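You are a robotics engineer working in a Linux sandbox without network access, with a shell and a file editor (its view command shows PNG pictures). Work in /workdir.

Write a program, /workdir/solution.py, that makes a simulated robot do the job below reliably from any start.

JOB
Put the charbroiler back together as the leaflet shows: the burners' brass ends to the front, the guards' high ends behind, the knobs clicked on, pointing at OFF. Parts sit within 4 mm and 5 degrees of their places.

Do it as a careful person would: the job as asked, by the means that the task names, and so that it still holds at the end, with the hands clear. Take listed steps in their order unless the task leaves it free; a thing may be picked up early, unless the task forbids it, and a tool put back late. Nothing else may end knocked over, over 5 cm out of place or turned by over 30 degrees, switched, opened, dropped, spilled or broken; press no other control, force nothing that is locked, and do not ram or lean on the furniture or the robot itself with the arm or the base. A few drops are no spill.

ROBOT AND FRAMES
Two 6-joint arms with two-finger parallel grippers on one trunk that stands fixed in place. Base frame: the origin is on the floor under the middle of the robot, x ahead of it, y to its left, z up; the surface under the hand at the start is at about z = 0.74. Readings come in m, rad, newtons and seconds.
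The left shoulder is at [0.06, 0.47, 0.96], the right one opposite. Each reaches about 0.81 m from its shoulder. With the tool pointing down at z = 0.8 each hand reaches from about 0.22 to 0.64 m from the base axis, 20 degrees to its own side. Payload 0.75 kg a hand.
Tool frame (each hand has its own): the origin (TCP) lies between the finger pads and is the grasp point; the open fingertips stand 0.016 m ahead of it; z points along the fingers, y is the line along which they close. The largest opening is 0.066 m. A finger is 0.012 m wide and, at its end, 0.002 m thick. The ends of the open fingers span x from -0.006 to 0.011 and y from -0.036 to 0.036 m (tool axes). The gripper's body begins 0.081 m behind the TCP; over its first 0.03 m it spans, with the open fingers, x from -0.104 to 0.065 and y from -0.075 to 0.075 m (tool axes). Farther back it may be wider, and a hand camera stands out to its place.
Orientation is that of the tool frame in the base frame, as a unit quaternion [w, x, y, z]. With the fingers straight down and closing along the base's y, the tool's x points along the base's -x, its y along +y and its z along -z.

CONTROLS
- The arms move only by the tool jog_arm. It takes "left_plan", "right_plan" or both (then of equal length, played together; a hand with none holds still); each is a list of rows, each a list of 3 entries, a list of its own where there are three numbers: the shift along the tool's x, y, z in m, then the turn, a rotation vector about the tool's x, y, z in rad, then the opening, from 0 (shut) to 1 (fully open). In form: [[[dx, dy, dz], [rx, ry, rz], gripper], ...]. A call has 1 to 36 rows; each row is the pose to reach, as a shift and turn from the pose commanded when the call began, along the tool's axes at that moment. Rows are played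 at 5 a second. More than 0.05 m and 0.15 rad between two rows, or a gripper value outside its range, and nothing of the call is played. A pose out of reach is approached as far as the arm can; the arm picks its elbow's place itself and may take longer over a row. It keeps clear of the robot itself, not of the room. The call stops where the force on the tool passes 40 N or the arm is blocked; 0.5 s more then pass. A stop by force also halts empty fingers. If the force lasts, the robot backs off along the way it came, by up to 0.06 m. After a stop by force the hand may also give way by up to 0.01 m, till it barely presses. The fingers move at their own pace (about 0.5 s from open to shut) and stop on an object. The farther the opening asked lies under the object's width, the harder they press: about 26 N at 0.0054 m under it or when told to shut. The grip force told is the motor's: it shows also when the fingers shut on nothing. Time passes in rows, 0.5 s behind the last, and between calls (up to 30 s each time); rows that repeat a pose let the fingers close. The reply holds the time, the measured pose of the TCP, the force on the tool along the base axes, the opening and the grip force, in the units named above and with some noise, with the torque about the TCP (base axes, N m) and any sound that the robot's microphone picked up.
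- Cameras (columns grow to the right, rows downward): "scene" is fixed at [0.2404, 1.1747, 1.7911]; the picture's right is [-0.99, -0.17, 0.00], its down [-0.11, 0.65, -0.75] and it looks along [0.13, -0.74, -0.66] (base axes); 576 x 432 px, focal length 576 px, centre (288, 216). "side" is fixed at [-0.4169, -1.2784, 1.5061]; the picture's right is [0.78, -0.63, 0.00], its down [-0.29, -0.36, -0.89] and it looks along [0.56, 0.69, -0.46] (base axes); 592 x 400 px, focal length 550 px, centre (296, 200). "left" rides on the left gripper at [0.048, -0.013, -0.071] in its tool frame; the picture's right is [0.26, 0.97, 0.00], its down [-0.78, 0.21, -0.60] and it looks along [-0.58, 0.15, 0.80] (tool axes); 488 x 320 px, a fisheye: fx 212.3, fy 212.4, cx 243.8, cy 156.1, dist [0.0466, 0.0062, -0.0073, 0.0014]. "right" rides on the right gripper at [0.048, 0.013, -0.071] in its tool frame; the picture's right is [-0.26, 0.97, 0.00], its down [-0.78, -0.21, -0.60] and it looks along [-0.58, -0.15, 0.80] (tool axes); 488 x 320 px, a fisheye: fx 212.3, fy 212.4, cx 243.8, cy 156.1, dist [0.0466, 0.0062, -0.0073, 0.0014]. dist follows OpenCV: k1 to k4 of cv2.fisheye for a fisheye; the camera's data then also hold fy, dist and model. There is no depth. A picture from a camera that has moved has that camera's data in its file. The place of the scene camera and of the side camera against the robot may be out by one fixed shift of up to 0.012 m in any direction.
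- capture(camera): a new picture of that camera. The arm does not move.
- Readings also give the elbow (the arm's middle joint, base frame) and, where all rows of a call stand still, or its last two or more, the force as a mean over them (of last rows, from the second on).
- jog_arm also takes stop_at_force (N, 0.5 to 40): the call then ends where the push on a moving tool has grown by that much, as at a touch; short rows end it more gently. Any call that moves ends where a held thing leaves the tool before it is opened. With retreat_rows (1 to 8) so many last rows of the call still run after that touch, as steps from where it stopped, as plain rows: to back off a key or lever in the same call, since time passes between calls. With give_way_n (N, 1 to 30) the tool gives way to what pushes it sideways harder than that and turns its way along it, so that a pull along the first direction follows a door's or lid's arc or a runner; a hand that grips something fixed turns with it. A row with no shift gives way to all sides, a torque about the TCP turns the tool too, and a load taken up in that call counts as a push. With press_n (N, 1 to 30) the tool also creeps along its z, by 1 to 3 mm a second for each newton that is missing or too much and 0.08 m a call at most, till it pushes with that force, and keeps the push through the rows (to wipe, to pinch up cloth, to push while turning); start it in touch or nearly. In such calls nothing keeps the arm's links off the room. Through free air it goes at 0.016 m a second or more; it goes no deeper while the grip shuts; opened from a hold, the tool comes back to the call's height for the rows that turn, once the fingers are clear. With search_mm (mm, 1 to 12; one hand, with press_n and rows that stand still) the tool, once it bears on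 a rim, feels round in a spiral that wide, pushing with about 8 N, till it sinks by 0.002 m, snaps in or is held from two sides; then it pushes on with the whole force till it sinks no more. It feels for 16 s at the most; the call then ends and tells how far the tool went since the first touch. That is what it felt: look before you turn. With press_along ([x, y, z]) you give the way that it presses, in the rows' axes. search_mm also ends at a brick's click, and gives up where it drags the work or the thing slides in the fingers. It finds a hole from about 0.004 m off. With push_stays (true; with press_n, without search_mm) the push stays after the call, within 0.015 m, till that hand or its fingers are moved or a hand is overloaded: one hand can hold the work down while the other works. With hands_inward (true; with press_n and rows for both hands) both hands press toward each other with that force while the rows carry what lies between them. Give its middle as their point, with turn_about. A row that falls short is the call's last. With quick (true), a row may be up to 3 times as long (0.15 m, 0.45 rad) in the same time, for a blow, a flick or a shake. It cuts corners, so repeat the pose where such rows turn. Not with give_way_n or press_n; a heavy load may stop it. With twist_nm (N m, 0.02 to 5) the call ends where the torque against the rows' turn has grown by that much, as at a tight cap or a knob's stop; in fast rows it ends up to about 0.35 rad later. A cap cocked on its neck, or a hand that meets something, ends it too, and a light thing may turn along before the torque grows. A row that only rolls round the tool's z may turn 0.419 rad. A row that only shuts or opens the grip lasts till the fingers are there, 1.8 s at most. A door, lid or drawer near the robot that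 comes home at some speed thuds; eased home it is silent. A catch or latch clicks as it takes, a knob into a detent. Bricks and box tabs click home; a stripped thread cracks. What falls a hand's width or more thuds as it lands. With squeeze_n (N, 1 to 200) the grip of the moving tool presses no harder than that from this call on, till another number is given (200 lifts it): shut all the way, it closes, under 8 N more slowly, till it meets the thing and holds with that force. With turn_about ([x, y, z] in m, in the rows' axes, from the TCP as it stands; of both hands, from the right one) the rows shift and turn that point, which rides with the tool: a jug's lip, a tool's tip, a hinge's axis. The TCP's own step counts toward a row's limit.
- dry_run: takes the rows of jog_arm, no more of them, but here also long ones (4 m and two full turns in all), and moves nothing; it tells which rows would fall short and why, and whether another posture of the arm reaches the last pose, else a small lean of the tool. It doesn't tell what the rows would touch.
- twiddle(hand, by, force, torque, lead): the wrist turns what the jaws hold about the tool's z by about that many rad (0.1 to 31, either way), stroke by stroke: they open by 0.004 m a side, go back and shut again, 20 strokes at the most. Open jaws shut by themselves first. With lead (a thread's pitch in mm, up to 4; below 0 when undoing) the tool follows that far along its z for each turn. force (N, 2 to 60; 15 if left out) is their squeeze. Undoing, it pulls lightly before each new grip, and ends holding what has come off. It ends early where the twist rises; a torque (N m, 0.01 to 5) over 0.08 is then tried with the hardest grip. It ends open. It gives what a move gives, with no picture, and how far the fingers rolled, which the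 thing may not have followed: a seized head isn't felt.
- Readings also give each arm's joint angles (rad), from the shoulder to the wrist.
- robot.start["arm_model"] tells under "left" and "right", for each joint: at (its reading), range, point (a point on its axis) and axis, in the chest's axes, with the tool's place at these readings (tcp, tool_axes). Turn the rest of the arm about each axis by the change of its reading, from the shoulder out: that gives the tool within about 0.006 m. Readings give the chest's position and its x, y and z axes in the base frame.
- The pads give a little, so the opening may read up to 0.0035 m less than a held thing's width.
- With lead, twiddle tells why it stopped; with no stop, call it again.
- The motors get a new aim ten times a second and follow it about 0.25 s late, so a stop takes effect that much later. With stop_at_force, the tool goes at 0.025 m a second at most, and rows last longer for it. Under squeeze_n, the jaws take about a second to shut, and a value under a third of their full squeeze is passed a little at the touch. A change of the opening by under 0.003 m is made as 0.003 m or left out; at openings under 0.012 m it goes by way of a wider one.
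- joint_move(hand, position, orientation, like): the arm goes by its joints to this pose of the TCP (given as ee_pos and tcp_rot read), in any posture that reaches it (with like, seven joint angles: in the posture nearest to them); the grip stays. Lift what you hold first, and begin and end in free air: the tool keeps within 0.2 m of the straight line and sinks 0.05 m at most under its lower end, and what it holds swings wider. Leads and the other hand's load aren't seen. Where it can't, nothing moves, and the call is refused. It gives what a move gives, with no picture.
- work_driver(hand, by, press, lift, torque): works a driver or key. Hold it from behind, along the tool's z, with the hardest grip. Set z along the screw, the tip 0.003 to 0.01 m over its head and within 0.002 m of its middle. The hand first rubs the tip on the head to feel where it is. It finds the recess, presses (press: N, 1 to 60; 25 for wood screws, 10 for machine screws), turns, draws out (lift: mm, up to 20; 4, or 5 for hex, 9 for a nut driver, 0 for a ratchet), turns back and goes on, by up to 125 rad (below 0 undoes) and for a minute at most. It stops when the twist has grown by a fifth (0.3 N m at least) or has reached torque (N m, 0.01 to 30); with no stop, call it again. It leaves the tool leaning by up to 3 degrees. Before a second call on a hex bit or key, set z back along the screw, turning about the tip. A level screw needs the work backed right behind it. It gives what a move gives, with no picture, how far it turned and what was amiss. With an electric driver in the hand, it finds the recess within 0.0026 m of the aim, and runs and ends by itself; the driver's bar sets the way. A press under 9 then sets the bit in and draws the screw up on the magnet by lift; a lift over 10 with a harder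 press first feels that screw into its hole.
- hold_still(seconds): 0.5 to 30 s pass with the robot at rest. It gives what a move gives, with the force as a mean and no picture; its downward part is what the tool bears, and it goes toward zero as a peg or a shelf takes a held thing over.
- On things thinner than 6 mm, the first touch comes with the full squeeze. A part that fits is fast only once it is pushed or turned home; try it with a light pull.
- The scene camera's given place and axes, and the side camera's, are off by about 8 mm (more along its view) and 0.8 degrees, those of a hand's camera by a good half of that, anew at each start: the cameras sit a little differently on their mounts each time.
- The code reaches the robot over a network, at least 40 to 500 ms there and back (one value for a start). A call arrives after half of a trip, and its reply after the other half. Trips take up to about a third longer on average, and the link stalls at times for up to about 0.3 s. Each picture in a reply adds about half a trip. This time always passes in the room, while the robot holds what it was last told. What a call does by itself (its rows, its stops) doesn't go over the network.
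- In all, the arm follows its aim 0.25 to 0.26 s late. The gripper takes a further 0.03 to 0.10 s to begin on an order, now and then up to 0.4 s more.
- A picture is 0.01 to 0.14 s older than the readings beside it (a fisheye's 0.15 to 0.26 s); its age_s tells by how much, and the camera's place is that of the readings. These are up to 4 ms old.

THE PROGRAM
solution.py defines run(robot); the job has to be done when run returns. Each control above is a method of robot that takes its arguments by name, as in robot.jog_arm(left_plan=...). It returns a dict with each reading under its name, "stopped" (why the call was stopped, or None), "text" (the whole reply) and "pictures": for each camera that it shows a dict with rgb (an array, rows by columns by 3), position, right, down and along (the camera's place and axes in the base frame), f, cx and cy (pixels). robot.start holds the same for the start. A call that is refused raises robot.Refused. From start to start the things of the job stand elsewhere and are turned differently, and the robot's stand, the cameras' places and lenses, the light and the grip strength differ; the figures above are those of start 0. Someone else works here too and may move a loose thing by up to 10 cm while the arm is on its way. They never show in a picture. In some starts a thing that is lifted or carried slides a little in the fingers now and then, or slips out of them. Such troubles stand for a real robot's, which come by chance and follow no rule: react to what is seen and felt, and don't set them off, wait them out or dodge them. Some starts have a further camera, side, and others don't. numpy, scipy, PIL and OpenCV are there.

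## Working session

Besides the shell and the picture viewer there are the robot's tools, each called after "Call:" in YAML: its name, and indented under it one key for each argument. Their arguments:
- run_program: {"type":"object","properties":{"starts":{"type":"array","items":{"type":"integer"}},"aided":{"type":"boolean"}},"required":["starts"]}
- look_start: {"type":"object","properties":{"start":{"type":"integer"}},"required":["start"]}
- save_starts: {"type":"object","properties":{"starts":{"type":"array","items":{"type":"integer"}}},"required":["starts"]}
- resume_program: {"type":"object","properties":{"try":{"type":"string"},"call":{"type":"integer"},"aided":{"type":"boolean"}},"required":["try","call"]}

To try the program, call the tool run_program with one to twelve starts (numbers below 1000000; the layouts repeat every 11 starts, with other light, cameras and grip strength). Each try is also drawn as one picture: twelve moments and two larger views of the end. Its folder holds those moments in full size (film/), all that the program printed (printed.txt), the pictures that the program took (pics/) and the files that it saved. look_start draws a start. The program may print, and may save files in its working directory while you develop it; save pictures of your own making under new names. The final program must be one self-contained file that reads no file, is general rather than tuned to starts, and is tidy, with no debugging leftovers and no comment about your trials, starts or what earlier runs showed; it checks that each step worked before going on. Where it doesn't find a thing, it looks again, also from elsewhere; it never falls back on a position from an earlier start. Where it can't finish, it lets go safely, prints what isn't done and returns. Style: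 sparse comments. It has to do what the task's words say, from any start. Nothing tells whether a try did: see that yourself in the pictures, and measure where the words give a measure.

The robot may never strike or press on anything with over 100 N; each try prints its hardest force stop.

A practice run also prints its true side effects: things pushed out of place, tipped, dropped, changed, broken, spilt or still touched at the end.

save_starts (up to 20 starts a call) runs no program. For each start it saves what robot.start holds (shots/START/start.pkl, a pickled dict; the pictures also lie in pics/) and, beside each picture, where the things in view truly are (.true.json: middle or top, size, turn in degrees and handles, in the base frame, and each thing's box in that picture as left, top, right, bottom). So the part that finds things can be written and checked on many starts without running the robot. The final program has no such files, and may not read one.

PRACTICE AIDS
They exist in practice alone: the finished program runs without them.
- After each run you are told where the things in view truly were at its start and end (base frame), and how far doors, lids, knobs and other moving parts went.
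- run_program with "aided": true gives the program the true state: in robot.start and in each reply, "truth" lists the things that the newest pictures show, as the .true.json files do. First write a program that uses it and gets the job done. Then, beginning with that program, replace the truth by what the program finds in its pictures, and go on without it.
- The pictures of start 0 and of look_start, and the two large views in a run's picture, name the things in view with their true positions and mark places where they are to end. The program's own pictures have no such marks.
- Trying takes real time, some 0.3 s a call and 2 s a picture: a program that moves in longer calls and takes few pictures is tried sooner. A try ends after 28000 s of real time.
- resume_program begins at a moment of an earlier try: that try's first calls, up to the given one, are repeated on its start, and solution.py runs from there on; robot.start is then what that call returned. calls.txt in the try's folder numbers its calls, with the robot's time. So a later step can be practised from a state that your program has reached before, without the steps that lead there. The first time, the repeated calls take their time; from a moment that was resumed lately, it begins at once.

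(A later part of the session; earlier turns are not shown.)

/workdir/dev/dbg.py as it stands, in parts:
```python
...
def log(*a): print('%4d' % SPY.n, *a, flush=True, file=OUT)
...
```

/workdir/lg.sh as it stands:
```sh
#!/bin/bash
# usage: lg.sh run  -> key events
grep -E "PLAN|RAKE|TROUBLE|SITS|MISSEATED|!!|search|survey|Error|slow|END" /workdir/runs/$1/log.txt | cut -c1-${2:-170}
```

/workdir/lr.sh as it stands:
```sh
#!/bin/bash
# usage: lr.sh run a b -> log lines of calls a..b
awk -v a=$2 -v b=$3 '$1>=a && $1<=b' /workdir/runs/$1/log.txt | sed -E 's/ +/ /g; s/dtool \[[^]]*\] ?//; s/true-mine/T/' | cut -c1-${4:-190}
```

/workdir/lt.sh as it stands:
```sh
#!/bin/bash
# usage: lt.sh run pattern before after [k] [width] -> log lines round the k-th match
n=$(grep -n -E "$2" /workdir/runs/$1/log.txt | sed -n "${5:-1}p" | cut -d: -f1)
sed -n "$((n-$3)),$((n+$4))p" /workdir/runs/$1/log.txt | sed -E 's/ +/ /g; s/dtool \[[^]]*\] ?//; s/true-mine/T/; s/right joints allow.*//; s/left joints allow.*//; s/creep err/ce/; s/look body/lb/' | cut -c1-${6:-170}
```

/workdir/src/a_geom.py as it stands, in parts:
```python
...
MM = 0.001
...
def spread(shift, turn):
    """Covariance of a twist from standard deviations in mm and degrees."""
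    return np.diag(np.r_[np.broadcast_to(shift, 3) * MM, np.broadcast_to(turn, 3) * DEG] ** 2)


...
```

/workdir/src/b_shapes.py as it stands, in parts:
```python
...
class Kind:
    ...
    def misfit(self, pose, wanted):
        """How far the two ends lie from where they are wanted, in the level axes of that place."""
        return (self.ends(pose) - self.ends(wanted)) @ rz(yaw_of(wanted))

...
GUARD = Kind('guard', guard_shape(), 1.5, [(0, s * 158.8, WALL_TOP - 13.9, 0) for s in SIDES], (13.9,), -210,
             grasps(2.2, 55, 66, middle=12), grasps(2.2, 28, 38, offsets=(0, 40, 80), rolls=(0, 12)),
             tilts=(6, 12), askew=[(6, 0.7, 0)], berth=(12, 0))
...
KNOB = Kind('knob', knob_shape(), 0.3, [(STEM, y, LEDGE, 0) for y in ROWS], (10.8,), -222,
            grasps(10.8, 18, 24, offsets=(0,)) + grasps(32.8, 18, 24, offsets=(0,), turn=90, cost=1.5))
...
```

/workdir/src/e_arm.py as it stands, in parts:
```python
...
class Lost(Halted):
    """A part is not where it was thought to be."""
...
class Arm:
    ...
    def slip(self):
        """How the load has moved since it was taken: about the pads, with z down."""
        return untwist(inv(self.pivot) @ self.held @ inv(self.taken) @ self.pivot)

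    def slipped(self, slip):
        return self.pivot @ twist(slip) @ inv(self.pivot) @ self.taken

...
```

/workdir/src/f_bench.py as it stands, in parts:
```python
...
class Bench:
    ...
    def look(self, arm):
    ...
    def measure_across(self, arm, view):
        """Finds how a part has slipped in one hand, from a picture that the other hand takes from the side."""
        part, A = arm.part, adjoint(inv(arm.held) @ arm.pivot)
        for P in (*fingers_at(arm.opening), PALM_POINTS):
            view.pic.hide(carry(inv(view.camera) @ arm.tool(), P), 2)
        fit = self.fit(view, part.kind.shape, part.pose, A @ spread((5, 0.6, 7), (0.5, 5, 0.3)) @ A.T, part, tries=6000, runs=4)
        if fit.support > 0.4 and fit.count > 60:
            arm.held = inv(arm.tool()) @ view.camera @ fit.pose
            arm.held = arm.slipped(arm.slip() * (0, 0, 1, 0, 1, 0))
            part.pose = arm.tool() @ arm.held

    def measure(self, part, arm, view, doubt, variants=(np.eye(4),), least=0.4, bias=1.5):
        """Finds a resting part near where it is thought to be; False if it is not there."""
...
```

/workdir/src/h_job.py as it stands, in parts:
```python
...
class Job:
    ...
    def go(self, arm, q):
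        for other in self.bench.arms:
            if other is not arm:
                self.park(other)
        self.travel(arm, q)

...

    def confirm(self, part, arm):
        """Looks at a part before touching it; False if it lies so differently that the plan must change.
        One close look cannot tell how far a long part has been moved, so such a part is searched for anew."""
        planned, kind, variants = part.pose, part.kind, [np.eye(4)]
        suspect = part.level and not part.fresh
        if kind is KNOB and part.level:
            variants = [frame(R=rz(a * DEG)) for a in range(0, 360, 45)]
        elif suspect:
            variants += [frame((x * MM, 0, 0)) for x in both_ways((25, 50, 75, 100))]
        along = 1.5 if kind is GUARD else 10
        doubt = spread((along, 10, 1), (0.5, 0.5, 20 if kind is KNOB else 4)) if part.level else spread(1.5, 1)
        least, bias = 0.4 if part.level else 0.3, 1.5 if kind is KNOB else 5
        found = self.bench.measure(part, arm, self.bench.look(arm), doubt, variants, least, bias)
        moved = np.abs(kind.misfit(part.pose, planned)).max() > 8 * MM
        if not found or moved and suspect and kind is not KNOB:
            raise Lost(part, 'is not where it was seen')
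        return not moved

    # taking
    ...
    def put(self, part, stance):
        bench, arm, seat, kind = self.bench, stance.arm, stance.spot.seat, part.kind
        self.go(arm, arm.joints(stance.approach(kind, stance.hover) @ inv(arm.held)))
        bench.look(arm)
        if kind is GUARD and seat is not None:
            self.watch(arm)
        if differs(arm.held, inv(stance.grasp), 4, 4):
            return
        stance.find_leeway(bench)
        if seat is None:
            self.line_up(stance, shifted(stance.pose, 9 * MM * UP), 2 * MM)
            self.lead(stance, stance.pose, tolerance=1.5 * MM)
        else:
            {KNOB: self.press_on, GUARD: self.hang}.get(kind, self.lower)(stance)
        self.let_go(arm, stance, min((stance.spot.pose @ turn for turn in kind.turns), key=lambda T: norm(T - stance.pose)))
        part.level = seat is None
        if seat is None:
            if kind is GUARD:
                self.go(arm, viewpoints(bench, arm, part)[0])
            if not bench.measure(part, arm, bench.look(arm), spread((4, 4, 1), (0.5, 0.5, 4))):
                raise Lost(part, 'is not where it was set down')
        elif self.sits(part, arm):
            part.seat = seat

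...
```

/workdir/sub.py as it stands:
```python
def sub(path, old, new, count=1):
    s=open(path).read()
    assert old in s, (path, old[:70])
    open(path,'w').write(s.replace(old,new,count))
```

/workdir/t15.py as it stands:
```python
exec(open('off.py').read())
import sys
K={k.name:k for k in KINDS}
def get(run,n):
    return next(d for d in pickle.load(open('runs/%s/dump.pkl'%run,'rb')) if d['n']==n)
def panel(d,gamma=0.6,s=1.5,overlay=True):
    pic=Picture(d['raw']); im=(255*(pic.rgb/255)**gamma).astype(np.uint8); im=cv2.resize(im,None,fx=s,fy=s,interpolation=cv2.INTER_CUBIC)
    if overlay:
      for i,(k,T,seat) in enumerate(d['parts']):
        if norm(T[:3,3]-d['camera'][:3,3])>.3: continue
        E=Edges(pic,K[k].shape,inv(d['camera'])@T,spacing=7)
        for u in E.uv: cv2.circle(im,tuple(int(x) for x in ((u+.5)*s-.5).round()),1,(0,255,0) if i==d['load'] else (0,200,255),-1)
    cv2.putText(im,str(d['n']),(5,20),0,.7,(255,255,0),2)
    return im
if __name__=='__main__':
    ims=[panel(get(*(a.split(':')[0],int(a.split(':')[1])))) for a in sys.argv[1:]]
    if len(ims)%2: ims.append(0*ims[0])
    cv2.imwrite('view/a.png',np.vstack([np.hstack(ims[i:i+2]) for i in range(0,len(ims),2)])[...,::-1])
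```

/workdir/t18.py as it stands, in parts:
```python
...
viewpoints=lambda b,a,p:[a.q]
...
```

```bash
cd /workdir && ./lr.sh 030_start48 780 790 150; ./lr.sh 030_start48 810 812 150;  ./lr.sh 030_start48 830 840 150; echo; ./lr.sh 030_start46 84 96 170 | grep -v creep; ./lg.sh 030_start35 | awk '$1>560 && $1<640'; python3 t15.py 030_start48:790 030_start48:812
```

```text
 781 creep err [ 1.2 -0.7 3.5] [ 0.1 0.1 -0. ]
 783 creep err [-1. -0.1 -0.6] [-0.3 0.1 -0.2]
 784 creep err [-0.9 -0.3 0.2] [ 0.4 0.5 -0.1]
 786 look body n548 s0.73 
 786 measure guard True n393 s0.57 d [-2.2 -1. 0. 0. 0. -0.2] T [-0.2 -0.4 0.4] yaw 0.3
 786 PLAN guard [363. -33. 820.] cost 0.8 0.2s seat 0 r p-16 r0 o14 w2 t0 z0 op7.0 h50 | r p-16 r0 o14 w2 t6 z1 op7.0 h39
 790 look body n476 s0.68 
 790 measure guard True n230 s0.66 d [-25.2 1.3 0. 0. 0. -0.5] T [25. -1.4 0.4] yaw 0.9
 790 TROUBLE a guard is not where it was seen
 812 look body n540 s0.64 
 812 measure guard False n299 s0.30 d [0. 0. 0. 0. 0. 0.] T [-0.9 -0.2 0.4] yaw 0.2
 812 TROUBLE a guard is not where it was seen
 830 look body n689 s0.58 
 830 search 0 found; missing {'guard': 1} []
 830 search near [('guard', array([363., -33., 820.]), True, 'T [ 0.1 -0.6 0.4] yaw 0.1')]
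 830 PLAN guard [363. -33. 820.] cost 1.4 0.2s seat 0 r p-32 r0 o3 w2 t0 z0 op7.0 h50 | r p-32 r0 o3 w2 t-6 z1 op7.0 h39
 833 look body n498 s0.66 
 833 measure guard True n187 s0.61 d [-0.4 0.3 0. 0. 0. -0.4] T [ 0.5 -0.9 0.4] yaw 0.6
 834 creep err [ 0.1 -1.6 -0.4] [-0.1 0.3 -0.1]
 835 look body n445 s0.69 
 835 measure guard True n210 s0.62 d [-0.4 -0.3 0. 0. 0. 0.2] T [ 0.9 -0.7 0.4] yaw 0.3
 836 creep err [ 0.3 0.5 -0.8] [ 0. 0.4 -0.3]
 837 creep err [ 0.4 0.1 -0.7] [ 0.1 -0. -0.1]
 838 fingers 0.0 -> 2.6 F33 moved [-0. 0.3 0.3 -0. 0. -0.1]
 839 creep err [ 0.5 -0.9 -0.4] [ 0.6 -0.4 -0.4]
 840 creep err [ 0.8 -0.7 -1.5] [ 0.3 -0.1 -0.3]

 84 look body n611 s0.65 | load s0.57/3 d[ 0.4 -0. 1. -0.2 0.2 -0.3] T [-0.9 -1.3 0.8] yaw -0.8
 84 PLAN burner [360. 48. 868.] cost 2.8 0.2s seat 0 r p-30 r-20 o0 w24 t0 z0 op2.5 h46
 87 look body n419 s0.74 | load s0.49/3 d[ 0.6 0.2 0.5 2.7 0.2 -1.6] | x-2.2 y0.7,0.7 z44.3,41.0 T [0.7 0.1 0.1] yaw 0.1
 92 look body n408 s0.71 | load s0.48/3 d[ 0. 0.1 -0.1 1.2 0. -0.5] | x-4.9 y1.2,2.0 z44.1,34.2 T [ 1. -0.4 -0.4] yaw -0.2
 96 look body n449 s0.72 | load s0.46/3 d[ 0.1 0. -0.2 0.2 -0. -0.1] | x-4.4 y1.1,1.6 z46.0,36.6 T [1.5 0.1 0.4] yaw -0.1
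 568 SITS grate [-0.7 -1.3  0.   0.   0.   0.1] true-mine [ 1.3 -0.4  0.7] yaw -0.0
 568 PLAN grate [ 530. -347.  740.] cost 3.3 0.1s seat 2 r p40 r0 o-1 w10 t0 z0 op5.0 h50 | r p40 r0 o-1 w10 t0 z0 op5.0 h26
 583 PLAN grate [ 529. -346.  793.] cost 0.3 0.1s seat 2 r p39 r-0 o-1 w10 t0 z0 op5.0 h26
 622 TROUBLE a grate has swung in the fingers
 623 PLAN grate [566. -77. 920.] cost 5.5 0.1s seat 2 r p53 r0 o-4 w10 t0 z0 op5.0 h26
```

View /workdir/view/a.png

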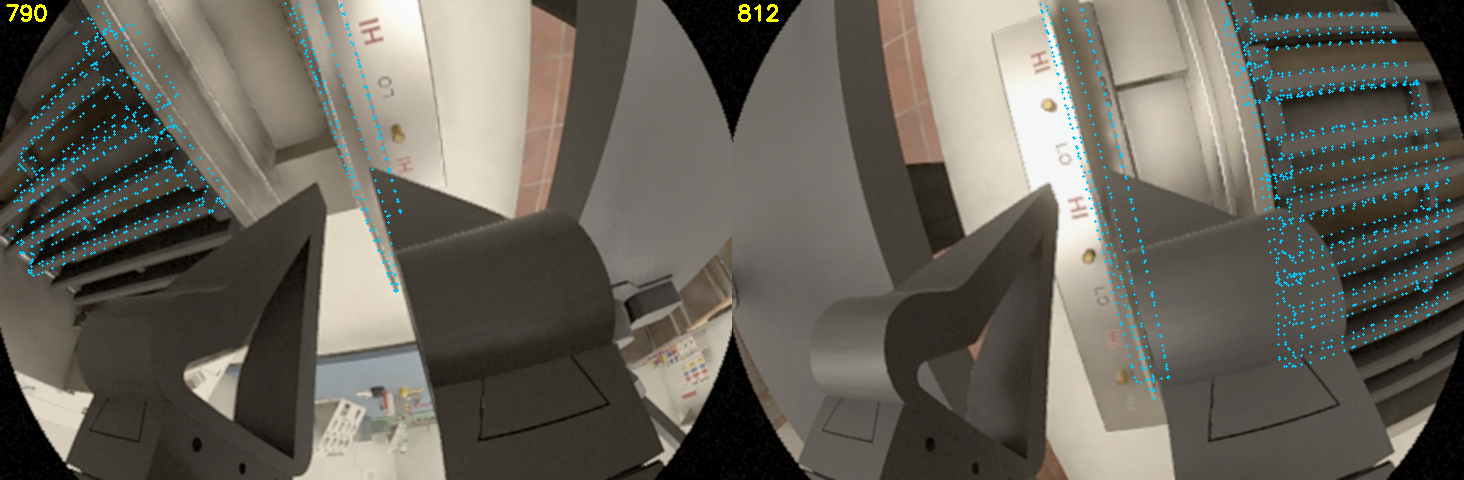

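```bash
cd /workdir && cat > e1.py <<'EOF'
from sub import sub
p='src/f_bench.py'
sub(p,'''            arm.held = arm.slipped(arm.slip() * (0, 0, 1, 0, 1, 0))
''','''            arm.held = arm.taken = arm.slipped(arm.slip() * (1, 0, 1, 0, 1, 0))
''')
p='src/h_job.py'
sub(p,'''        along = 1.5 if kind is GUARD else 10
        doubt = spread((along, 10, 1), (0.5, 0.5, 20 if kind is KNOB else 4)) if part.level else spread(1.5, 1)
        least, bias = 0.4 if part.level else 0.3, 1.5 if kind is KNOB else 5
        found = self.bench.measure(part, arm, self.bench.look(arm), doubt, variants, least, bias)
        moved = np.abs(kind.misfit(part.pose, planned)).max() > 8 * MM
        if not found or moved and suspect and kind is not KNOB:
            raise Lost(part, 'is not where it was seen')
        return not moved
''','''        doubt = spread((10, 10, 1), (0.5, 0.5, 20 if kind is KNOB else 4)) if part.level else spread(1.5, 1)
        least, bias, here = 0.4 if part.level else 0.3, 1.5 if kind is KNOB else 5, arm.q
        found = self.bench.measure(part, arm, self.inspect(part, arm), doubt, variants, least, bias)
        moved = np.abs(kind.misfit(part.pose, planned)).max() > 8 * MM
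        if not found or moved and suspect and kind is not KNOB:
            raise Lost(part, 'is not where it was seen')
        if kind is GUARD and not moved:
            self.go(arm, here)
        return not moved
''')
sub(p,'''    def confirm(self, part, arm):''','''    def inspect(self, part, arm):
        """A look at the part below the hand. A guard shows only its edge from there."""
        if part.kind is GUARD:
            self.go(arm, viewpoints(self.bench, arm, part)[0])
        return self.bench.look(arm)

    def confirm(self, part, arm):''')
sub(p,'''            if kind is GUARD:
                self.go(arm, viewpoints(bench, arm, part)[0])
            if not bench.measure(part, arm, bench.look(arm), spread((4, 4, 1), (0.5, 0.5, 4))):
''','''            if not bench.measure(part, arm, self.inspect(part, arm), spread((4, 4, 1), (0.5, 0.5, 4))):
''')
EOF
PYTHONPATH=. python3 e1.py; ./build.sh dev/dbg.py; OMP_NUM_THREADS=1 K="burner guard" python3 t18.py 2 3 | cut -c1-200; rm -rf runs/00* runs/01[0-9]_*/pics runs/02[0-7]_*/pics 2>/dev/null; ls runs | head -3; df -h /workdir | tail -1; grep -n "def surveys" -A6 off.py
```

```text
2375 solution.py
2 bu9R bu6 bu11 bu5R bu3 gu1 gu4R gu1 | route 36 7s max 0.8 plan 19s max 4.0
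3 bu5 bu6R bu3 bu5R bu1 gu1 gu3R gu1 | route 36 7s max 1.2 plan 7s max 1.8
010_start2
010_start3
011_start10
/dev/vda        252G  7.1G   75G   9% /
30:def surveys():
31-    return {int(d.split('start')[1]):d for d in sorted(glob.glob('/workdir/runs/01[01]_start*'))}
32-class Fake: pass
33-def calibrated(n):
34-    st,log=pickle.load(open(surveys()[n]+'/log.pkl','rb')); r=Fake(); r.start=st
35-    body,*cal=pickle.load(open('/workdir/cal.pkl','rb'))[n]; V=[]; arms=[]
36-    for h,c in zip(HANDS,cal):
```

Call:
run_program:
  starts: [47,43,41,50,51,52,53,54]
  aided: true

```text
start 47: the program ran to its end; ended at 1506 s after 655 calls; force stops 0; side effects: none; picture: runs/031_start47/film.png
truly, at the start (base frame, m): tube burner middle [0.25, 0.279, 0.752], turned 4.0 degrees; flame radiant middle [0.479, 0.31, 0.753], turned -4.0 degrees; tube burner middle [0.338, 0.29, 0.752], turned 7.0 degrees; flame radiant middle [0.562, 0.313, 0.753], turned 3.0 degrees; tube burner middle [0.4, 0.328, 0.752], turned -5.0 degrees; flame radiant middle [0.7, 0.314, 0.753], turned -170.0 degrees; cast iron grate middle [0.246, -0.357, 0.752], turned 9.0 degrees; cast iron grate middle [0.382, -0.367, 0.752], turned 5.0 degrees; cast iron grate middle [0.475, -0.338, 0.752], turned 1.0 degrees; cast iron grate middle [0.586, -0.339, 0.752], turned -2.0 degrees; cast iron grate middle [0.75, -0.237, 0.752], turned -178.0 degrees; splash guard middle [0.456, 0.466, 0.781], turned -92.0 degrees; splash guard middle [0.403, 0.566, 0.781], turned -107.0 degrees; grease trough middle [0.67, -0.588, 0.76], turned -28.0 degrees; gas knob middle [0.287, -0.523, 0.755], turned 56.0 degrees; gas knob middle [0.362, -0.54, 0.755], turned -63.0 degrees
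truly, at the end (base frame, m): tube burner middle [0.519, 0.079, 0.802], turned -90.0 degrees; flame radiant middle [0.519, 0.079, 0.835], turned -90.0 degrees; tube burner middle [0.521, -0.02, 0.802], turned -90.0 degrees; flame radiant middle [0.521, -0.12, 0.835], turned -90.0 degrees; tube burner middle [0.519, -0.12, 0.802], turned -90.0 degrees; flame radiant middle [0.519, -0.019, 0.835], turned -90.0 degrees; cast iron grate middle [0.521, -0.141, 0.868], turned 90.0 degrees; cast iron grate middle [0.521, 0.101, 0.868], turned -90.0 degrees; cast iron grate middle [0.521, -0.08, 0.868], turned -90.0 degrees; cast iron grate middle [0.52, 0.039, 0.868], turned 90.0 degrees; cast iron grate middle [0.767, -0.236, 0.752], turned -172.0 degrees; splash guard middle [0.456, 0.466, 0.781], turned -92.0 degrees; splash guard middle [0.403, 0.566, 0.781], turned -107.0 degrees; grease trough middle [0.67, -0.588, 0.76], turned -28.0 degrees; gas knob middle [0.287, -0.523, 0.755], turned 56.0 degrees; gas knob middle [0.362, -0.54, 0.755], turned -63.0 degrees
the right arm met something
the right arm met something
the right arm met something
no grate can be taken
no grate can be taken
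no grate can be taken
no grate can be taken
no grate can be taken
no grate can be taken
no grate can be taken
no grate can be taken
no grate can be taken
no grate can be taken
not done: grates, guards, troughs, knobs
seated 334000 calls 655 sim 1506 cpu 248

start 43: the program ran to its end; ended at 2237 s after 1060 calls; force stops 0; side effects: none; picture: runs/031_start43/film.png
truly, at the start (base frame, m): tube burner middle [0.253, 0.328, 0.752], turned 21.0 degrees; flame radiant middle [0.476, 0.312, 0.753], turned -5.0 degrees; tube burner middle [0.33, 0.31, 0.752], turned 0.0 degrees; flame radiant middle [0.565, 0.293, 0.753], turned 4.0 degrees; tube burner middle [0.395, 0.317, 0.752], turned 9.0 degrees; flame radiant middle [0.661, 0.279, 0.753], turned 1.0 degrees; cast iron grate middle [0.231, -0.341, 0.752], turned 10.0 degrees; cast iron grate middle [0.361, -0.356, 0.752], turned 8.0 degrees; cast iron grate middle [0.483, -0.349, 0.752], turned -2.0 degrees; cast iron grate middle [0.56, -0.36, 0.752], turned 0.0 degrees; cast iron grate middle [0.745, -0.377, 0.752], turned 53.0 degrees; splash guard middle [0.384, 0.483, 0.781], turned -92.0 degrees; splash guard middle [0.501, 0.576, 0.781], turned -92.0 degrees; grease trough middle [0.528, -0.652, 0.76], turned -165.0 degrees; gas knob middle [0.297, -0.572, 0.755], turned -158.0 degrees; gas knob middle [0.384, -0.552, 0.755], turned -92.0 degrees
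truly, at the end (base frame, m): tube burner middle [0.52, -0.121, 0.802], turned -90.0 degrees; flame radiant middle [0.52, 0.08, 0.835], turned -90.0 degrees; tube burner middle [0.52, -0.02, 0.802], turned -90.0 degrees; flame radiant middle [0.521, -0.119, 0.835], turned -90.0 degrees; tube burner middle [0.519, 0.079, 0.802], turned -90.0 degrees; flame radiant middle [0.521, -0.019, 0.835], turned 90.0 degrees; cast iron grate middle [0.521, -0.139, 0.868], turned -90.0 degrees; cast iron grate middle [0.521, 0.1, 0.868], turned -90.0 degrees; cast iron grate middle [0.521, -0.08, 0.868], turned -90.0 degrees; cast iron grate middle [0.522, 0.041, 0.868], turned 90.0 degrees; cast iron grate middle [0.521, -0.02, 0.868], turned 90.0 degrees; splash guard middle [0.522, 0.139, 0.927], turned -90.0 degrees; splash guard middle [0.521, -0.179, 0.927], turned -90.0 degrees; grease trough middle [0.354, -0.02, 0.82], turned -90.0 degrees; gas knob middle [0.288, 0.08, 0.836], turned -90.0 degrees; gas knob middle [0.288, -0.12, 0.836], turned -90.0 degrees
a radiant slipped out of the fingers
a grate does not hang right in the fingers
a trough does not hang right in the fingers
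all parts are in place
seated 335213 calls 1060 sim 2237 cpu 400

start 41: the program ran to its end; ended at 1686 s after 674 calls; force stops 0; side effects: none; picture: runs/031_start41/film.png
truly, at the start (base frame, m): tube burner middle [0.307, 0.322, 0.752], turned 2.0 degrees; flame radiant middle [0.522, 0.364, 0.753], turned -5.0 degrees; tube burner middle [0.387, 0.345, 0.752], turned -4.0 degrees; flame radiant middle [0.604, 0.335, 0.753], turned 3.0 degrees; tube burner middle [0.45, 0.371, 0.752], turned 3.0 degrees; flame radiant middle [0.699, 0.343, 0.753], turned 6.0 degrees; cast iron grate middle [0.281, -0.293, 0.752], turned 164.0 degrees; cast iron grate middle [0.414, -0.3, 0.752], turned -3.0 degrees; cast iron grate middle [0.511, -0.307, 0.752], turned -5.0 degrees; cast iron grate middle [0.641, -0.29, 0.752], turned -164.0 degrees; cast iron grate middle [0.769, -0.313, 0.752], turned 9.0 degrees; splash guard middle [0.528, 0.516, 0.781], turned -90.0 degrees; splash guard middle [0.544, 0.64, 0.781], turned -130.0 degrees; grease trough middle [0.654, -0.486, 0.76], turned 176.0 degrees; gas knob middle [0.364, -0.475, 0.755], turned -72.0 degrees; gas knob middle [0.494, -0.55, 0.755], turned -112.0 degrees
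truly, at the end (base frame, m): tube burner middle [0.569, 0.129, 0.802], turned -90.0 degrees; flame radiant middle [0.569, -0.07, 0.835], turned 90.0 degrees; tube burner middle [0.569, -0.069, 0.802], turned -90.0 degrees; flame radiant middle [0.569, 0.128, 0.835], turned 90.0 degrees; tube burner middle [0.57, 0.03, 0.802], turned -89.0 degrees; flame radiant middle [0.571, 0.031, 0.835], turned 90.0 degrees; cast iron grate middle [0.571, 0.089, 0.868], turned 90.0 degrees; cast iron grate middle [0.571, -0.09, 0.868], turned -90.0 degrees; cast iron grate middle [0.571, 0.151, 0.868], turned 90.0 degrees; cast iron grate middle [0.571, -0.031, 0.868], turned 90.0 degrees; cast iron grate middle [0.782, -0.311, 0.752], turned 12.0 degrees; splash guard middle [0.528, 0.516, 0.781], turned -90.0 degrees; splash guard middle [0.544, 0.64, 0.781], turned -130.0 degrees; grease trough middle [0.654, -0.486, 0.76], turned 176.0 degrees; gas knob middle [0.364, -0.475, 0.755], turned -72.0 degrees; gas knob middle [0.494, -0.55, 0.755], turned -112.0 degrees
a radiant is not where it was seen
a grate slipped out of the fingers
the right arm met something
no grate can be taken
no grate can be taken
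no grate can be taken
no grate can be taken
no grate can be taken
no grate can be taken
no grate can be taken
no grate can be taken
no grate can be taken
not done: grates, guards, troughs, knobs
seated 334000 calls 674 sim 1686 cpu 314

start 50: the program ran to its end; ended at 2037 s after 974 calls; force stops 0; side effects: none; picture: runs/031_start50/film.png
truly, at the start (base frame, m): tube burner middle [0.263, 0.283, 0.752], turned 171.0 degrees; flame radiant middle [0.473, 0.283, 0.753], turned -1.0 degrees; tube burner middle [0.343, 0.322, 0.752], turned -2.0 degrees; flame radiant middle [0.548, 0.3, 0.753], turned -2.0 degrees; tube burner middle [0.405, 0.297, 0.752], turned 6.0 degrees; flame radiant middle [0.652, 0.382, 0.753], turned 12.0 degrees; cast iron grate middle [0.236, -0.345, 0.752], turned -1.0 degrees; cast iron grate middle [0.36, -0.356, 0.752], turned 8.0 degrees; cast iron grate middle [0.472, -0.344, 0.752], turned -7.0 degrees; cast iron grate middle [0.699, -0.322, 0.752], turned 93.0 degrees; cast iron grate middle [0.697, -0.423, 0.752], turned 97.0 degrees; splash guard middle [0.418, 0.48, 0.781], turned -93.0 degrees; splash guard middle [0.426, 0.543, 0.781], turned -89.0 degrees; grease trough middle [0.609, -0.603, 0.76], turned -15.0 degrees; gas knob middle [0.244, -0.509, 0.755], turned -144.0 degrees; gas knob middle [0.38, -0.572, 0.755], turned 119.0 degrees
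truly, at the end (base frame, m): tube burner middle [0.52, -0.02, 0.802], turned -91.0 degrees; flame radiant middle [0.521, 0.078, 0.835], turned 90.0 degrees; tube burner middle [0.52, -0.12, 0.802], turned -91.0 degrees; flame radiant middle [0.52, -0.119, 0.835], turned 90.0 degrees; tube burner middle [0.519, 0.08, 0.802], turned -90.0 degrees; flame radiant middle [0.52, -0.019, 0.835], turned 90.0 degrees; cast iron grate middle [0.521, -0.139, 0.868], turned 90.0 degrees; cast iron grate middle [0.521, 0.099, 0.868], turned -90.0 degrees; cast iron grate middle [0.521, -0.08, 0.868], turned -90.0 degrees; cast iron grate middle [0.521, -0.019, 0.868], turned 90.0 degrees; cast iron grate middle [0.52, 0.04, 0.868], turned -90.0 degrees; splash guard middle [0.52, 0.139, 0.927], turned -90.0 degrees; splash guard middle [0.521, -0.179, 0.927], turned -90.0 degrees; grease trough middle [0.354, -0.022, 0.82], turned 90.0 degrees; gas knob middle [0.288, 0.08, 0.836], turned -91.0 degrees; gas knob middle [0.288, -0.12, 0.836], turned -92.0 degrees
a burner is not where it was seen
all parts are in place
seated 335213 calls 974 sim 2037 cpu 330

start 51: the program ran to its end; ended at 2096 s after 1039 calls; force stops 0; side effects: none; picture: runs/031_start51/film.png
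truly, at the start (base frame, m): tube burner middle [0.243, 0.202, 0.752], turned -1.0 degrees; flame radiant middle [0.525, 0.209, 0.753], turned 3.0 degrees; tube burner middle [0.397, 0.243, 0.752], turned 0.0 degrees; flame radiant middle [0.611, 0.183, 0.753], turned 5.0 degrees; tube burner middle [0.448, 0.224, 0.752], turned -5.0 degrees; flame radiant middle [0.702, 0.22, 0.753], turned -1.0 degrees; cast iron grate middle [0.33, -0.451, 0.752], turned 11.0 degrees; cast iron grate middle [0.433, -0.432, 0.752], turned 2.0 degrees; cast iron grate middle [0.514, -0.468, 0.752], turned -2.0 degrees; cast iron grate middle [0.62, -0.445, 0.752], turned -4.0 degrees; cast iron grate middle [0.769, -0.457, 0.752], turned -9.0 degrees; splash guard middle [0.568, 0.373, 0.781], turned -84.0 degrees; splash guard middle [0.467, 0.457, 0.781], turned -85.0 degrees; grease trough middle [0.588, -0.708, 0.76], turned -94.0 degrees; gas knob middle [0.283, -0.617, 0.755], turned 109.0 degrees; gas knob middle [0.423, -0.626, 0.755], turned -123.0 degrees
truly, at the end (base frame, m): tube burner middle [0.569, -0.219, 0.802], turned -90.0 degrees; flame radiant middle [0.571, -0.219, 0.835], turned -90.0 degrees; tube burner middle [0.569, -0.021, 0.802], turned -90.0 degrees; flame radiant middle [0.57, -0.021, 0.835], turned -90.0 degrees; tube burner middle [0.569, -0.12, 0.802], turned -90.0 degrees; flame radiant middle [0.57, -0.119, 0.835], turned -90.0 degrees; cast iron grate middle [0.571, -0.241, 0.868], turned -90.0 degrees; cast iron grate middle [0.57, 0.001, 0.868], turned -90.0 degrees; cast iron grate middle [0.571, -0.18, 0.868], turned 90.0 degrees; cast iron grate middle [0.57, -0.059, 0.868], turned -90.0 degrees; cast iron grate middle [0.57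, -0.12, 0.868], turned -90.0 degrees; splash guard middle [0.57, 0.039, 0.927], turned -90.0 degrees; splash guard middle [0.571, -0.279, 0.927], turned -90.0 degrees; grease trough middle [0.405, -0.121, 0.82], turned -90.0 degrees; gas knob middle [0.338, -0.22, 0.836], turned -90.0 degrees; gas knob middle [0.338, -0.12, 0.836], turned -90.0 degrees
a burner is not where it was seen
a radiant is not where it was seen
the right arm met something
a guard slipped out of the fingers
all parts are in place
seated 335213 calls 1039 sim 2096 cpu 364

start 52: the program ran to its end; ended at 1428 s after 614 calls; force stops 0; side effects: none; picture: runs/031_start52/film.png
truly, at the start (base frame, m): tube burner middle [0.307, 0.322, 0.752], turned 2.0 degrees; flame radiant middle [0.522, 0.364, 0.753], turned -5.0 degrees; tube burner middle [0.387, 0.345, 0.752], turned -4.0 degrees; flame radiant middle [0.604, 0.335, 0.753], turned 3.0 degrees; tube burner middle [0.449, 0.371, 0.752], turned 3.0 degrees; flame radiant middle [0.699, 0.343, 0.753], turned 6.0 degrees; cast iron grate middle [0.281, -0.293, 0.752], turned 164.0 degrees; cast iron grate middle [0.414, -0.3, 0.752], turned -3.0 degrees; cast iron grate middle [0.511, -0.307, 0.752], turned -5.0 degrees; cast iron grate middle [0.641, -0.29, 0.752], turned -164.0 degrees; cast iron grate middle [0.769, -0.313, 0.752], turned 9.0 degrees; splash guard middle [0.528, 0.517, 0.781], turned -90.0 degrees; splash guard middle [0.544, 0.64, 0.781], turned -130.0 degrees; grease trough middle [0.654, -0.486, 0.76], turned 176.0 degrees; gas knob middle [0.364, -0.475, 0.755], turned -72.0 degrees; gas knob middle [0.494, -0.549, 0.755], turned -112.0 degrees
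truly, at the end (base frame, m): tube burner middle [0.569, -0.069, 0.802], turned -90.0 degrees; flame radiant middle [0.569, 0.129, 0.835], turned -90.0 degrees; tube burner middle [0.569, 0.13, 0.802], turned -90.0 degrees; flame radiant middle [0.569, -0.07, 0.835], turned -90.0 degrees; tube burner middle [0.57, 0.031, 0.802], turned -90.0 degrees; flame radiant middle [0.57, 0.031, 0.835], turned 90.0 degrees; cast iron grate middle [0.571, -0.092, 0.868], turned -90.0 degrees; cast iron grate middle [0.571, 0.151, 0.868], turned -90.0 degrees; cast iron grate middle [0.571, -0.031, 0.868], turned -90.0 degrees; cast iron grate middle [0.571, 0.09, 0.868], turned -89.0 degrees; cast iron grate middle [0.782, -0.311, 0.752], turned 8.0 degrees; splash guard middle [0.528, 0.517, 0.781], turned -90.0 degrees; splash guard middle [0.544, 0.64, 0.781], turned -130.0 degrees; grease trough middle [0.654, -0.486, 0.76], turned 176.0 degrees; gas knob middle [0.364, -0.475, 0.755], turned -72.0 degrees; gas knob middle [0.494, -0.549, 0.755], turned -112.0 degrees
a radiant is not where it was seen
the right arm met something
no grate can be taken
no grate can be taken
no grate can be taken
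no grate can be taken
no grate can be taken
no grate can be taken
no grate can be taken
no grate can be taken
no grate can be taken
no grate can be taken
not done: grates, guards, troughs, knobs
seated 334000 calls 614 sim 1428 cpu 270

start 53: the program ran to its end; ended at 2076 s after 905 calls; force stops 0; side effects: none; picture: runs/031_start53/film.png
truly, at the start (base frame, m): tube burner middle [0.259, 0.4, 0.752], turned 13.0 degrees; flame radiant middle [0.48, 0.339, 0.753], turned -1.0 degrees; tube burner middle [0.335, 0.333, 0.752], turned 2.0 degrees; flame radiant middle [0.555, 0.37, 0.753], turned -3.0 degrees; tube burner middle [0.4, 0.347, 0.752], turned -2.0 degrees; flame radiant middle [0.671, 0.358, 0.753], turned -3.0 degrees; cast iron grate middle [0.274, -0.329, 0.752], turned 1.0 degrees; cast iron grate middle [0.365, -0.306, 0.752], turned -5.0 degrees; cast iron grate middle [0.466, -0.286, 0.752], turned 4.0 degrees; cast iron grate middle [0.56, -0.31, 0.752], turned 0.0 degrees; cast iron grate middle [0.752, -0.357, 0.752], turned -87.0 degrees; splash guard middle [0.471, 0.527, 0.781], turned -91.0 degrees; splash guard middle [0.556, 0.594, 0.781], turned -81.0 degrees; grease trough middle [0.671, -0.553, 0.76], turned -131.0 degrees; gas knob middle [0.294, -0.531, 0.755], turned -43.0 degrees; gas knob middle [0.361, -0.515, 0.755], turned -108.0 degrees
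truly, at the end (base frame, m): tube burner middle [0.52, 0.031, 0.802], turned -90.0 degrees; flame radiant middle [0.52, 0.13, 0.835], turned 90.0 degrees; tube burner middle [0.519, 0.129, 0.802], turned -90.0 degrees; flame radiant middle [0.519, -0.069, 0.835], turned -90.0 degrees; tube burner middle [0.519, -0.07, 0.802], turned -90.0 degrees; flame radiant middle [0.52, 0.031, 0.835], turned 90.0 degrees; cast iron grate middle [0.521, -0.092, 0.868], turned 90.0 degrees; cast iron grate middle [0.521, 0.151, 0.868], turned -90.0 degrees; cast iron grate middle [0.521, -0.03, 0.868], turned -90.0 degrees; cast iron grate middle [0.52, 0.09, 0.868], turned -90.0 degrees; cast iron grate middle [0.521, 0.03, 0.868], turned 90.0 degrees; splash guard middle [0.522, 0.189, 0.927], turned -90.0 degrees; splash guard middle [0.521, -0.129, 0.927], turned -90.0 degrees; grease trough middle [0.356, 0.03, 0.82], turned -90.0 degrees; gas knob middle [0.288, -0.07, 0.836], turned -90.0 degrees; gas knob middle [0.288, 0.03, 0.836], turned -90.0 degrees
a trough slipped out of the fingers
all parts are in place
seated 335213 calls 905 sim 2076 cpu 292

start 54: the program ran to its end; ended at 2288 s after 1058 calls; force stops 0; side effects: none; picture: runs/031_start54/film.png
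truly, at the start (base frame, m): tube burner middle [0.253, 0.328, 0.752], turned 21.0 degrees; flame radiant middle [0.476, 0.312, 0.753], turned -5.0 degrees; tube burner middle [0.33, 0.31, 0.752], turned 0.0 degrees; flame radiant middle [0.565, 0.293, 0.753], turned 4.0 degrees; tube burner middle [0.395, 0.317, 0.752], turned 9.0 degrees; flame radiant middle [0.661, 0.279, 0.753], turned 1.0 degrees; cast iron grate middle [0.231, -0.341, 0.752], turned 10.0 degrees; cast iron grate middle [0.361, -0.356, 0.752], turned 8.0 degrees; cast iron grate middle [0.483, -0.349, 0.752], turned -2.0 degrees; cast iron grate middle [0.56, -0.36, 0.752], turned 0.0 degrees; cast iron grate middle [0.745, -0.377, 0.752], turned 53.0 degrees; splash guard middle [0.384, 0.483, 0.781], turned -92.0 degrees; splash guard middle [0.501, 0.576, 0.781], turned -92.0 degrees; grease trough middle [0.528, -0.652, 0.76], turned -165.0 degrees; gas knob middle [0.297, -0.572, 0.755], turned -158.0 degrees; gas knob middle [0.384, -0.552, 0.755], turned -92.0 degrees
truly, at the end (base frame, m): tube burner middle [0.519, -0.119, 0.802], turned -90.0 degrees; flame radiant middle [0.52, 0.079, 0.835], turned -90.0 degrees; tube burner middle [0.521, -0.021, 0.802], turned -90.0 degrees; flame radiant middle [0.52, -0.12, 0.835], turned -90.0 degrees; tube burner middle [0.52, 0.08, 0.802], turned -91.0 degrees; flame radiant middle [0.519, -0.019, 0.835], turned 90.0 degrees; cast iron grate middle [0.521, -0.14, 0.868], turned -90.0 degrees; cast iron grate middle [0.521, -0.081, 0.868], turned 90.0 degrees; cast iron grate middle [0.521, 0.099, 0.868], turned -90.0 degrees; cast iron grate middle [0.521, 0.041, 0.868], turned 90.0 degrees; cast iron grate middle [0.52, -0.018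, 0.868], turned 90.0 degrees; splash guard middle [0.519, 0.139, 0.927], turned -90.0 degrees; splash guard middle [0.521, -0.179, 0.927], turned -90.0 degrees; grease trough middle [0.354, -0.022, 0.82], turned -90.0 degrees; gas knob middle [0.288, -0.02, 0.836], turned -90.0 degrees; gas knob middle [0.288, -0.12, 0.836], turned -90.0 degrees
the right arm met something
all parts are in place
seated 335213 calls 1058 sim 2288 cpu 314
```

```bash
cd /workdir && for r in 031_start47 031_start52 031_start41 031_start51 031_start54; do echo == $r; ./lt.sh $r "met something" 9 12 1 220 | grep -v "PLAN\| lb " | head -16; done
```

```text
== 031_start47
== 031_start52
== 031_start41
== 031_start51
== 031_start54
1002 ce [-1.9 -0.3 -9.4] [-0.5 1.1 0.3]
1007 ce [-3. 2.2 1.2] [0.2 0.5 0.4]
1012 ce [-1.9 -3.8 -1.3] [-0.6 0. -0.1]
1017 ce [-1.7 0. 2.2] [0.1 0.2 0.2]
1019 !! jog_arm stopped in row 4 (right hand): it sank and bears again, or is held from two sides; the commanded pose is now the measured one right hand out of reach, approached as far as the arm can: row 4 (row 4: the a
1019 TROUBLE the right arm met something
1020 !! jog_arm None 
1020 ce [ 1.7 -0.1 -0.4] [ 0.2 0.3 -0.7]
1025 ce [0.8 0.2 0.5] [ 0.8 -0.3 0.6]
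1027 ce [ 0.3 -0.2 1.2] [ 0.8 -0.2 0.4]
1029 ce [-0.5 4.3 18.5] [ 2.4 -0.2 0.8]
1030 ce [-0.5 -1. -1.2] [-0.2 -0. 0.2]
1031 measure knob True n193 s0.64 d [ 1.4 -1.6 0. 0. 0. 0.5] T [-11.3 -49.3 1.2] yaw -0.4sed: invalid option -- '9'
Usage: sed [OPTION]... {script-only-if-no-other-script} [input-file]...

  -n, --quiet, --silent
                 suppress automatic printing of pattern space
      --debug
                 annotate program execution
  -e script, --expression=script
                 add the script to the commands to be executed
  -f script-file, --file=script-file
                 add the contents of script-file to the commands to be executed
  --follow-symlinks
                 follow symlinks when processing in place
  -i[SUFFIX], --in-place[=SUFFIX]
                 edit files in place (makes backup if SUFFIX supplied)
  -l N, --line-length=N
                 specify the desired line-wrap length for the 'l' command
  --posix
                 disable all GNU extensions.
  -E, -r, --regexp-extended
                 use extended regular expressions in the script
                 (for portability use POSIX -E).
  -s, --separate
                 consider files as separate rather than as a single,
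                 continuous long stream.
      --sandbox
                 operate in sandbox mode (disable e/r/w commands).
  -u, --unbuffered
                 load minimal amounts of data from the input files and flush
                 the output buffers more often
  -z, --null-data
                 separate lines by NUL characters
      --help     display this help and exit
      --version  output version information and exit

If no -e, --expression, -f, or --file option is given, then the first
non-option argument is taken as the sed script to interpret.  All
remaining arguments are names of input files; if no input files are
specified, then the standard input is read.

GNU sed home page: <https://www.gnu.org/software/sed/>.
General help using GNU software: <https://www.gnu.org/gethelp/>.
sed: invalid option -- '9'
Usage: sed [OPTION]... {script-only-if-no-other-script} [input-file]...

  -n, --quiet, --silent
                 suppress automatic printing of pattern space
      --debug
                 annotate program execution
  -e script, --expression=script
                 add the script to the commands to be executed
  -f script-file, --file=script-file
                 add the contents of script-file to the commands to be executed
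  --follow-symlinks
                 follow symlinks when processing in place
  -i[SUFFIX], --in-place[=SUFFIX]
                 edit files in place (makes backup if SUFFIX supplied)
  -l N, --line-length=N
                 specify the desired line-wrap length for the 'l' command
  --posix
                 disable all GNU extensions.
  -E, -r, --regexp-extended
                 use extended regular expressions in the script
                 (for portability use POSIX -E).
  -s, --separate
                 consider files as separate rather than as a single,
                 continuous long stream.
      --sandbox
                 operate in sandbox mode (disable e/r/w commands).
  -u, --unbuffered
                 load minimal amounts of data from the input files and flush
                 the output buffers more often
  -z, --null-data
                 separate lines by NUL characters
      --help     display this help and exit
      --version  output version information and exit

If no -e, --expression, -f, or --file option is given, then the first
non-option argument is taken as the sed script to interpret.  All
remaining arguments are names of input files; if no input files are
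specified, then the standard input is read.

GNU sed home page: <https://www.gnu.org/software/sed/>.
General help using GNU software: <https://www.gnu.org/gethelp/>.
sed: invalid option -- '9'
Usage: sed [OPTION]... {script-only-if-no-other-script} [input-file]...

  -n, --quiet, --silent
                 suppress automatic printing of pattern space
      --debug
                 annotate program execution
  -e script, --expression=script
                 add the script to the commands to be executed
  -f script-file, --file=script-file
                 add the contents of script-file to the commands to be executed
  --follow-symlinks
                 follow symlinks when processing in place
  -i[SUFFIX], --in-place[=SUFFIX]
                 edit files in place (makes backup if SUFFIX supplied)
  -l N, --line-length=N
                 specify the desired line-wrap length for the 'l' command
  --posix
                 disable all GNU extensions.
  -E, -r, --regexp-extended
                 use extended regular expressions in the script
                 (for portability use POSIX -E).
  -s, --separate
                 consider files as separate rather than as a single,
                 continuous long stream.
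      --sandbox
                 operate in sandbox mode (disable e/r/w commands).
  -u, --unbuffered
                 load minimal amounts of data from the input files and flush
                 the output buffers more often
  -z, --null-data
                 separate lines by NUL characters
      --help     display this help and exit
      --version  output version information and exit

If no -e, --expression, -f, or --file option is given, then the first
non-option argument is taken as the sed script to interpret.  All
remaining arguments are names of input files; if no input files are
specified, then the standard input is read.

GNU sed home page: <https://www.gnu.org/software/sed/>.
General help using GNU software: <https://www.gnu.org/gethelp/>.
sed: invalid option -- '9'
Usage: sed [OPTION]... {script-only-if-no-other-script} [input-file]...

  -n, --quiet, --silent
                 suppress automatic printing of pattern space
      --debug
                 annotate program execution
  -e script, --expression=script
                 add the script to the commands to be executed
  -f script-file, --file=script-file
                 add the contents of script-file to the commands to be executed
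  --follow-symlinks
                 follow symlinks when processing in place
  -i[SUFFIX], --in-place[=SUFFIX]
                 edit files in place (makes backup if SUFFIX supplied)
  -l N, --line-length=N
                 specify the desired line-wrap length for the 'l' command
  --posix
                 disable all GNU extensions.
  -E, -r, --regexp-extended
                 use extended regular expressions in the script
                 (for portability use POSIX -E).
  -s, --separate
                 consider files as separate rather than as a single,
                 continuous long stream.
      --sandbox
                 operate in sandbox mode (disable e/r/w commands).
  -u, --unbuffered
                 load minimal amounts of data from the input files and flush
                 the output buffers more often
  -z, --null-data
                 separate lines by NUL characters
      --help     display this help and exit
      --version  output version information and exit

If no -e, --expression, -f, or --file option is given, then the first
non-option argument is taken as the sed script to interpret.  All
remaining arguments are names of input files; if no input files are
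specified, then the standard input is read.

GNU sed home page: <https://www.gnu.org/software/sed/>.
General help using GNU software: <https://www.gnu.org/gethelp/>.
```

```bash
cd /workdir && cat > lt.sh <<'EOF'
#!/bin/bash
# usage: lt.sh run pattern before after [k] [width] -> log lines round the k-th match
n=$(grep -n -E "$2" /workdir/runs/$1/log.txt | sed -n "${5:-1}p" | cut -d: -f1)
[ -z "$n" ] && { echo "no match"; exit; }
a=$((n-$3)); [ $a -lt 1 ] && a=1
sed -n "$a,$((n+$4))p" /workdir/runs/$1/log.txt | sed -E 's/ +/ /g; s/dtool \[[^]]*\] ?//; s/true-mine/T/; s/(right|left) joints allow.*//; s/creep err/ce/; s/look body/lb/; s/the commanded pose is now the measured one//' | cut -c1-${6:-170}
EOF
for r in 031_start47 031_start52 ; do echo == $r; ./lt.sh $r "jog_arm stopped.*(block|limit)" 7 9 1 260 | grep -v "PLAN\| lb " ; done; grep -h "stopped" runs/031_start{41,47,51}/log.txt | grep -v "sank\|snap\|left the" | cut -c1-260; grep "^1019 !!" runs/031_start54/log.txt; grep -H RAKE runs/031_start{41,47,51,52,43}/log.txt | grep grate | grep -v None | cut -c6-120
```

```text
== 031_start47
no match
== 031_start52
no match
1019 !! jog_arm stopped in row 4 (right hand): it sank and bears again, or is held from two sides; the commanded pose is now the measured one right hand out of reach, approached as far as the arm can: row 4 (row 4: the arm would meet the robot's body; short by 0.0 m and 0.0 rad) / right joints allow a turn about the tool's z of: [1.222, -4.712] / the right tool went since the first touch: [-0.0007, -0.0063, -0.013] / heard: snap / stopped in row 4 (right hand): it san
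031_start41/log.txt: 600 RAKE grate (array([-200.,   -4.,    0.]), 0.026000000000000002, True) [20, 20, 20, 20, 20,
031_start41/log.txt: 654 RAKE grate (array([-338.,   38.,    0.]), 0.026000000000000002, True) [39, 39, 39, 39, 39,
031_start47/log.txt: 537 RAKE grate (array([-140.,    3.,    0.]), 0.026000000000000002, True) [0, 0, 0, 0, 0, 0]
031_start47/log.txt: 611 RAKE grate (array([  5., -90.,  -0.]), 0.026000000000000002, True) [37, 37, 37, 37]
031_start47/log.txt: 622 RAKE grate (array([  8., -90.,  -0.]), 0.026000000000000002, True) [37, 37, 37, 37]
031_start47/log.txt: 635 RAKE grate (array([ 11., -89.,  -0.]), 0.026000000000000002, True) [36, 36, 36, 36]
031_start51/log.txt: 605 RAKE grate (array([-150.,    9.,    0.]), 0.026000000000000002, True) [0, 0, 0, 0, 0, 0]
031_start51/log.txt: 654 RAKE grate (array([ -5., -30.,  -0.]), 0.026000000000000002, True) [39, 39]
031_start51/log.txt: 666 RAKE grate (array([-309.,   30.,    0.]), 0.026000000000000002, True) [42, 42, 42, 42, 42,
031_start52/log.txt: 517 RAKE grate (array([-200.,   -5.,    0.]), 0.026000000000000002, True) [20, 20, 20, 20, 20,
031_start52/log.txt: 591 RAKE grate (array([-139.,   15.,    0.]), 0.026000000000000002, True) [37, 37, 37, 37, 37,
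031_start43/log.txt: 549 RAKE grate (array([-110.,   -1.,    0.]), 0.026000000000000002, True) [0, 0, 0, 0, 0]
031_start43/log.txt: 659 RAKE grate (array([-48.,  36.,   0.]), 0.026000000000000002, True) [20, 20, 20]
031_start43/log.txt: 670 RAKE grate (array([-183.,  -80.,    0.]), 0.026000000000000002, True) [32, 32, 32, 32, 32,
```

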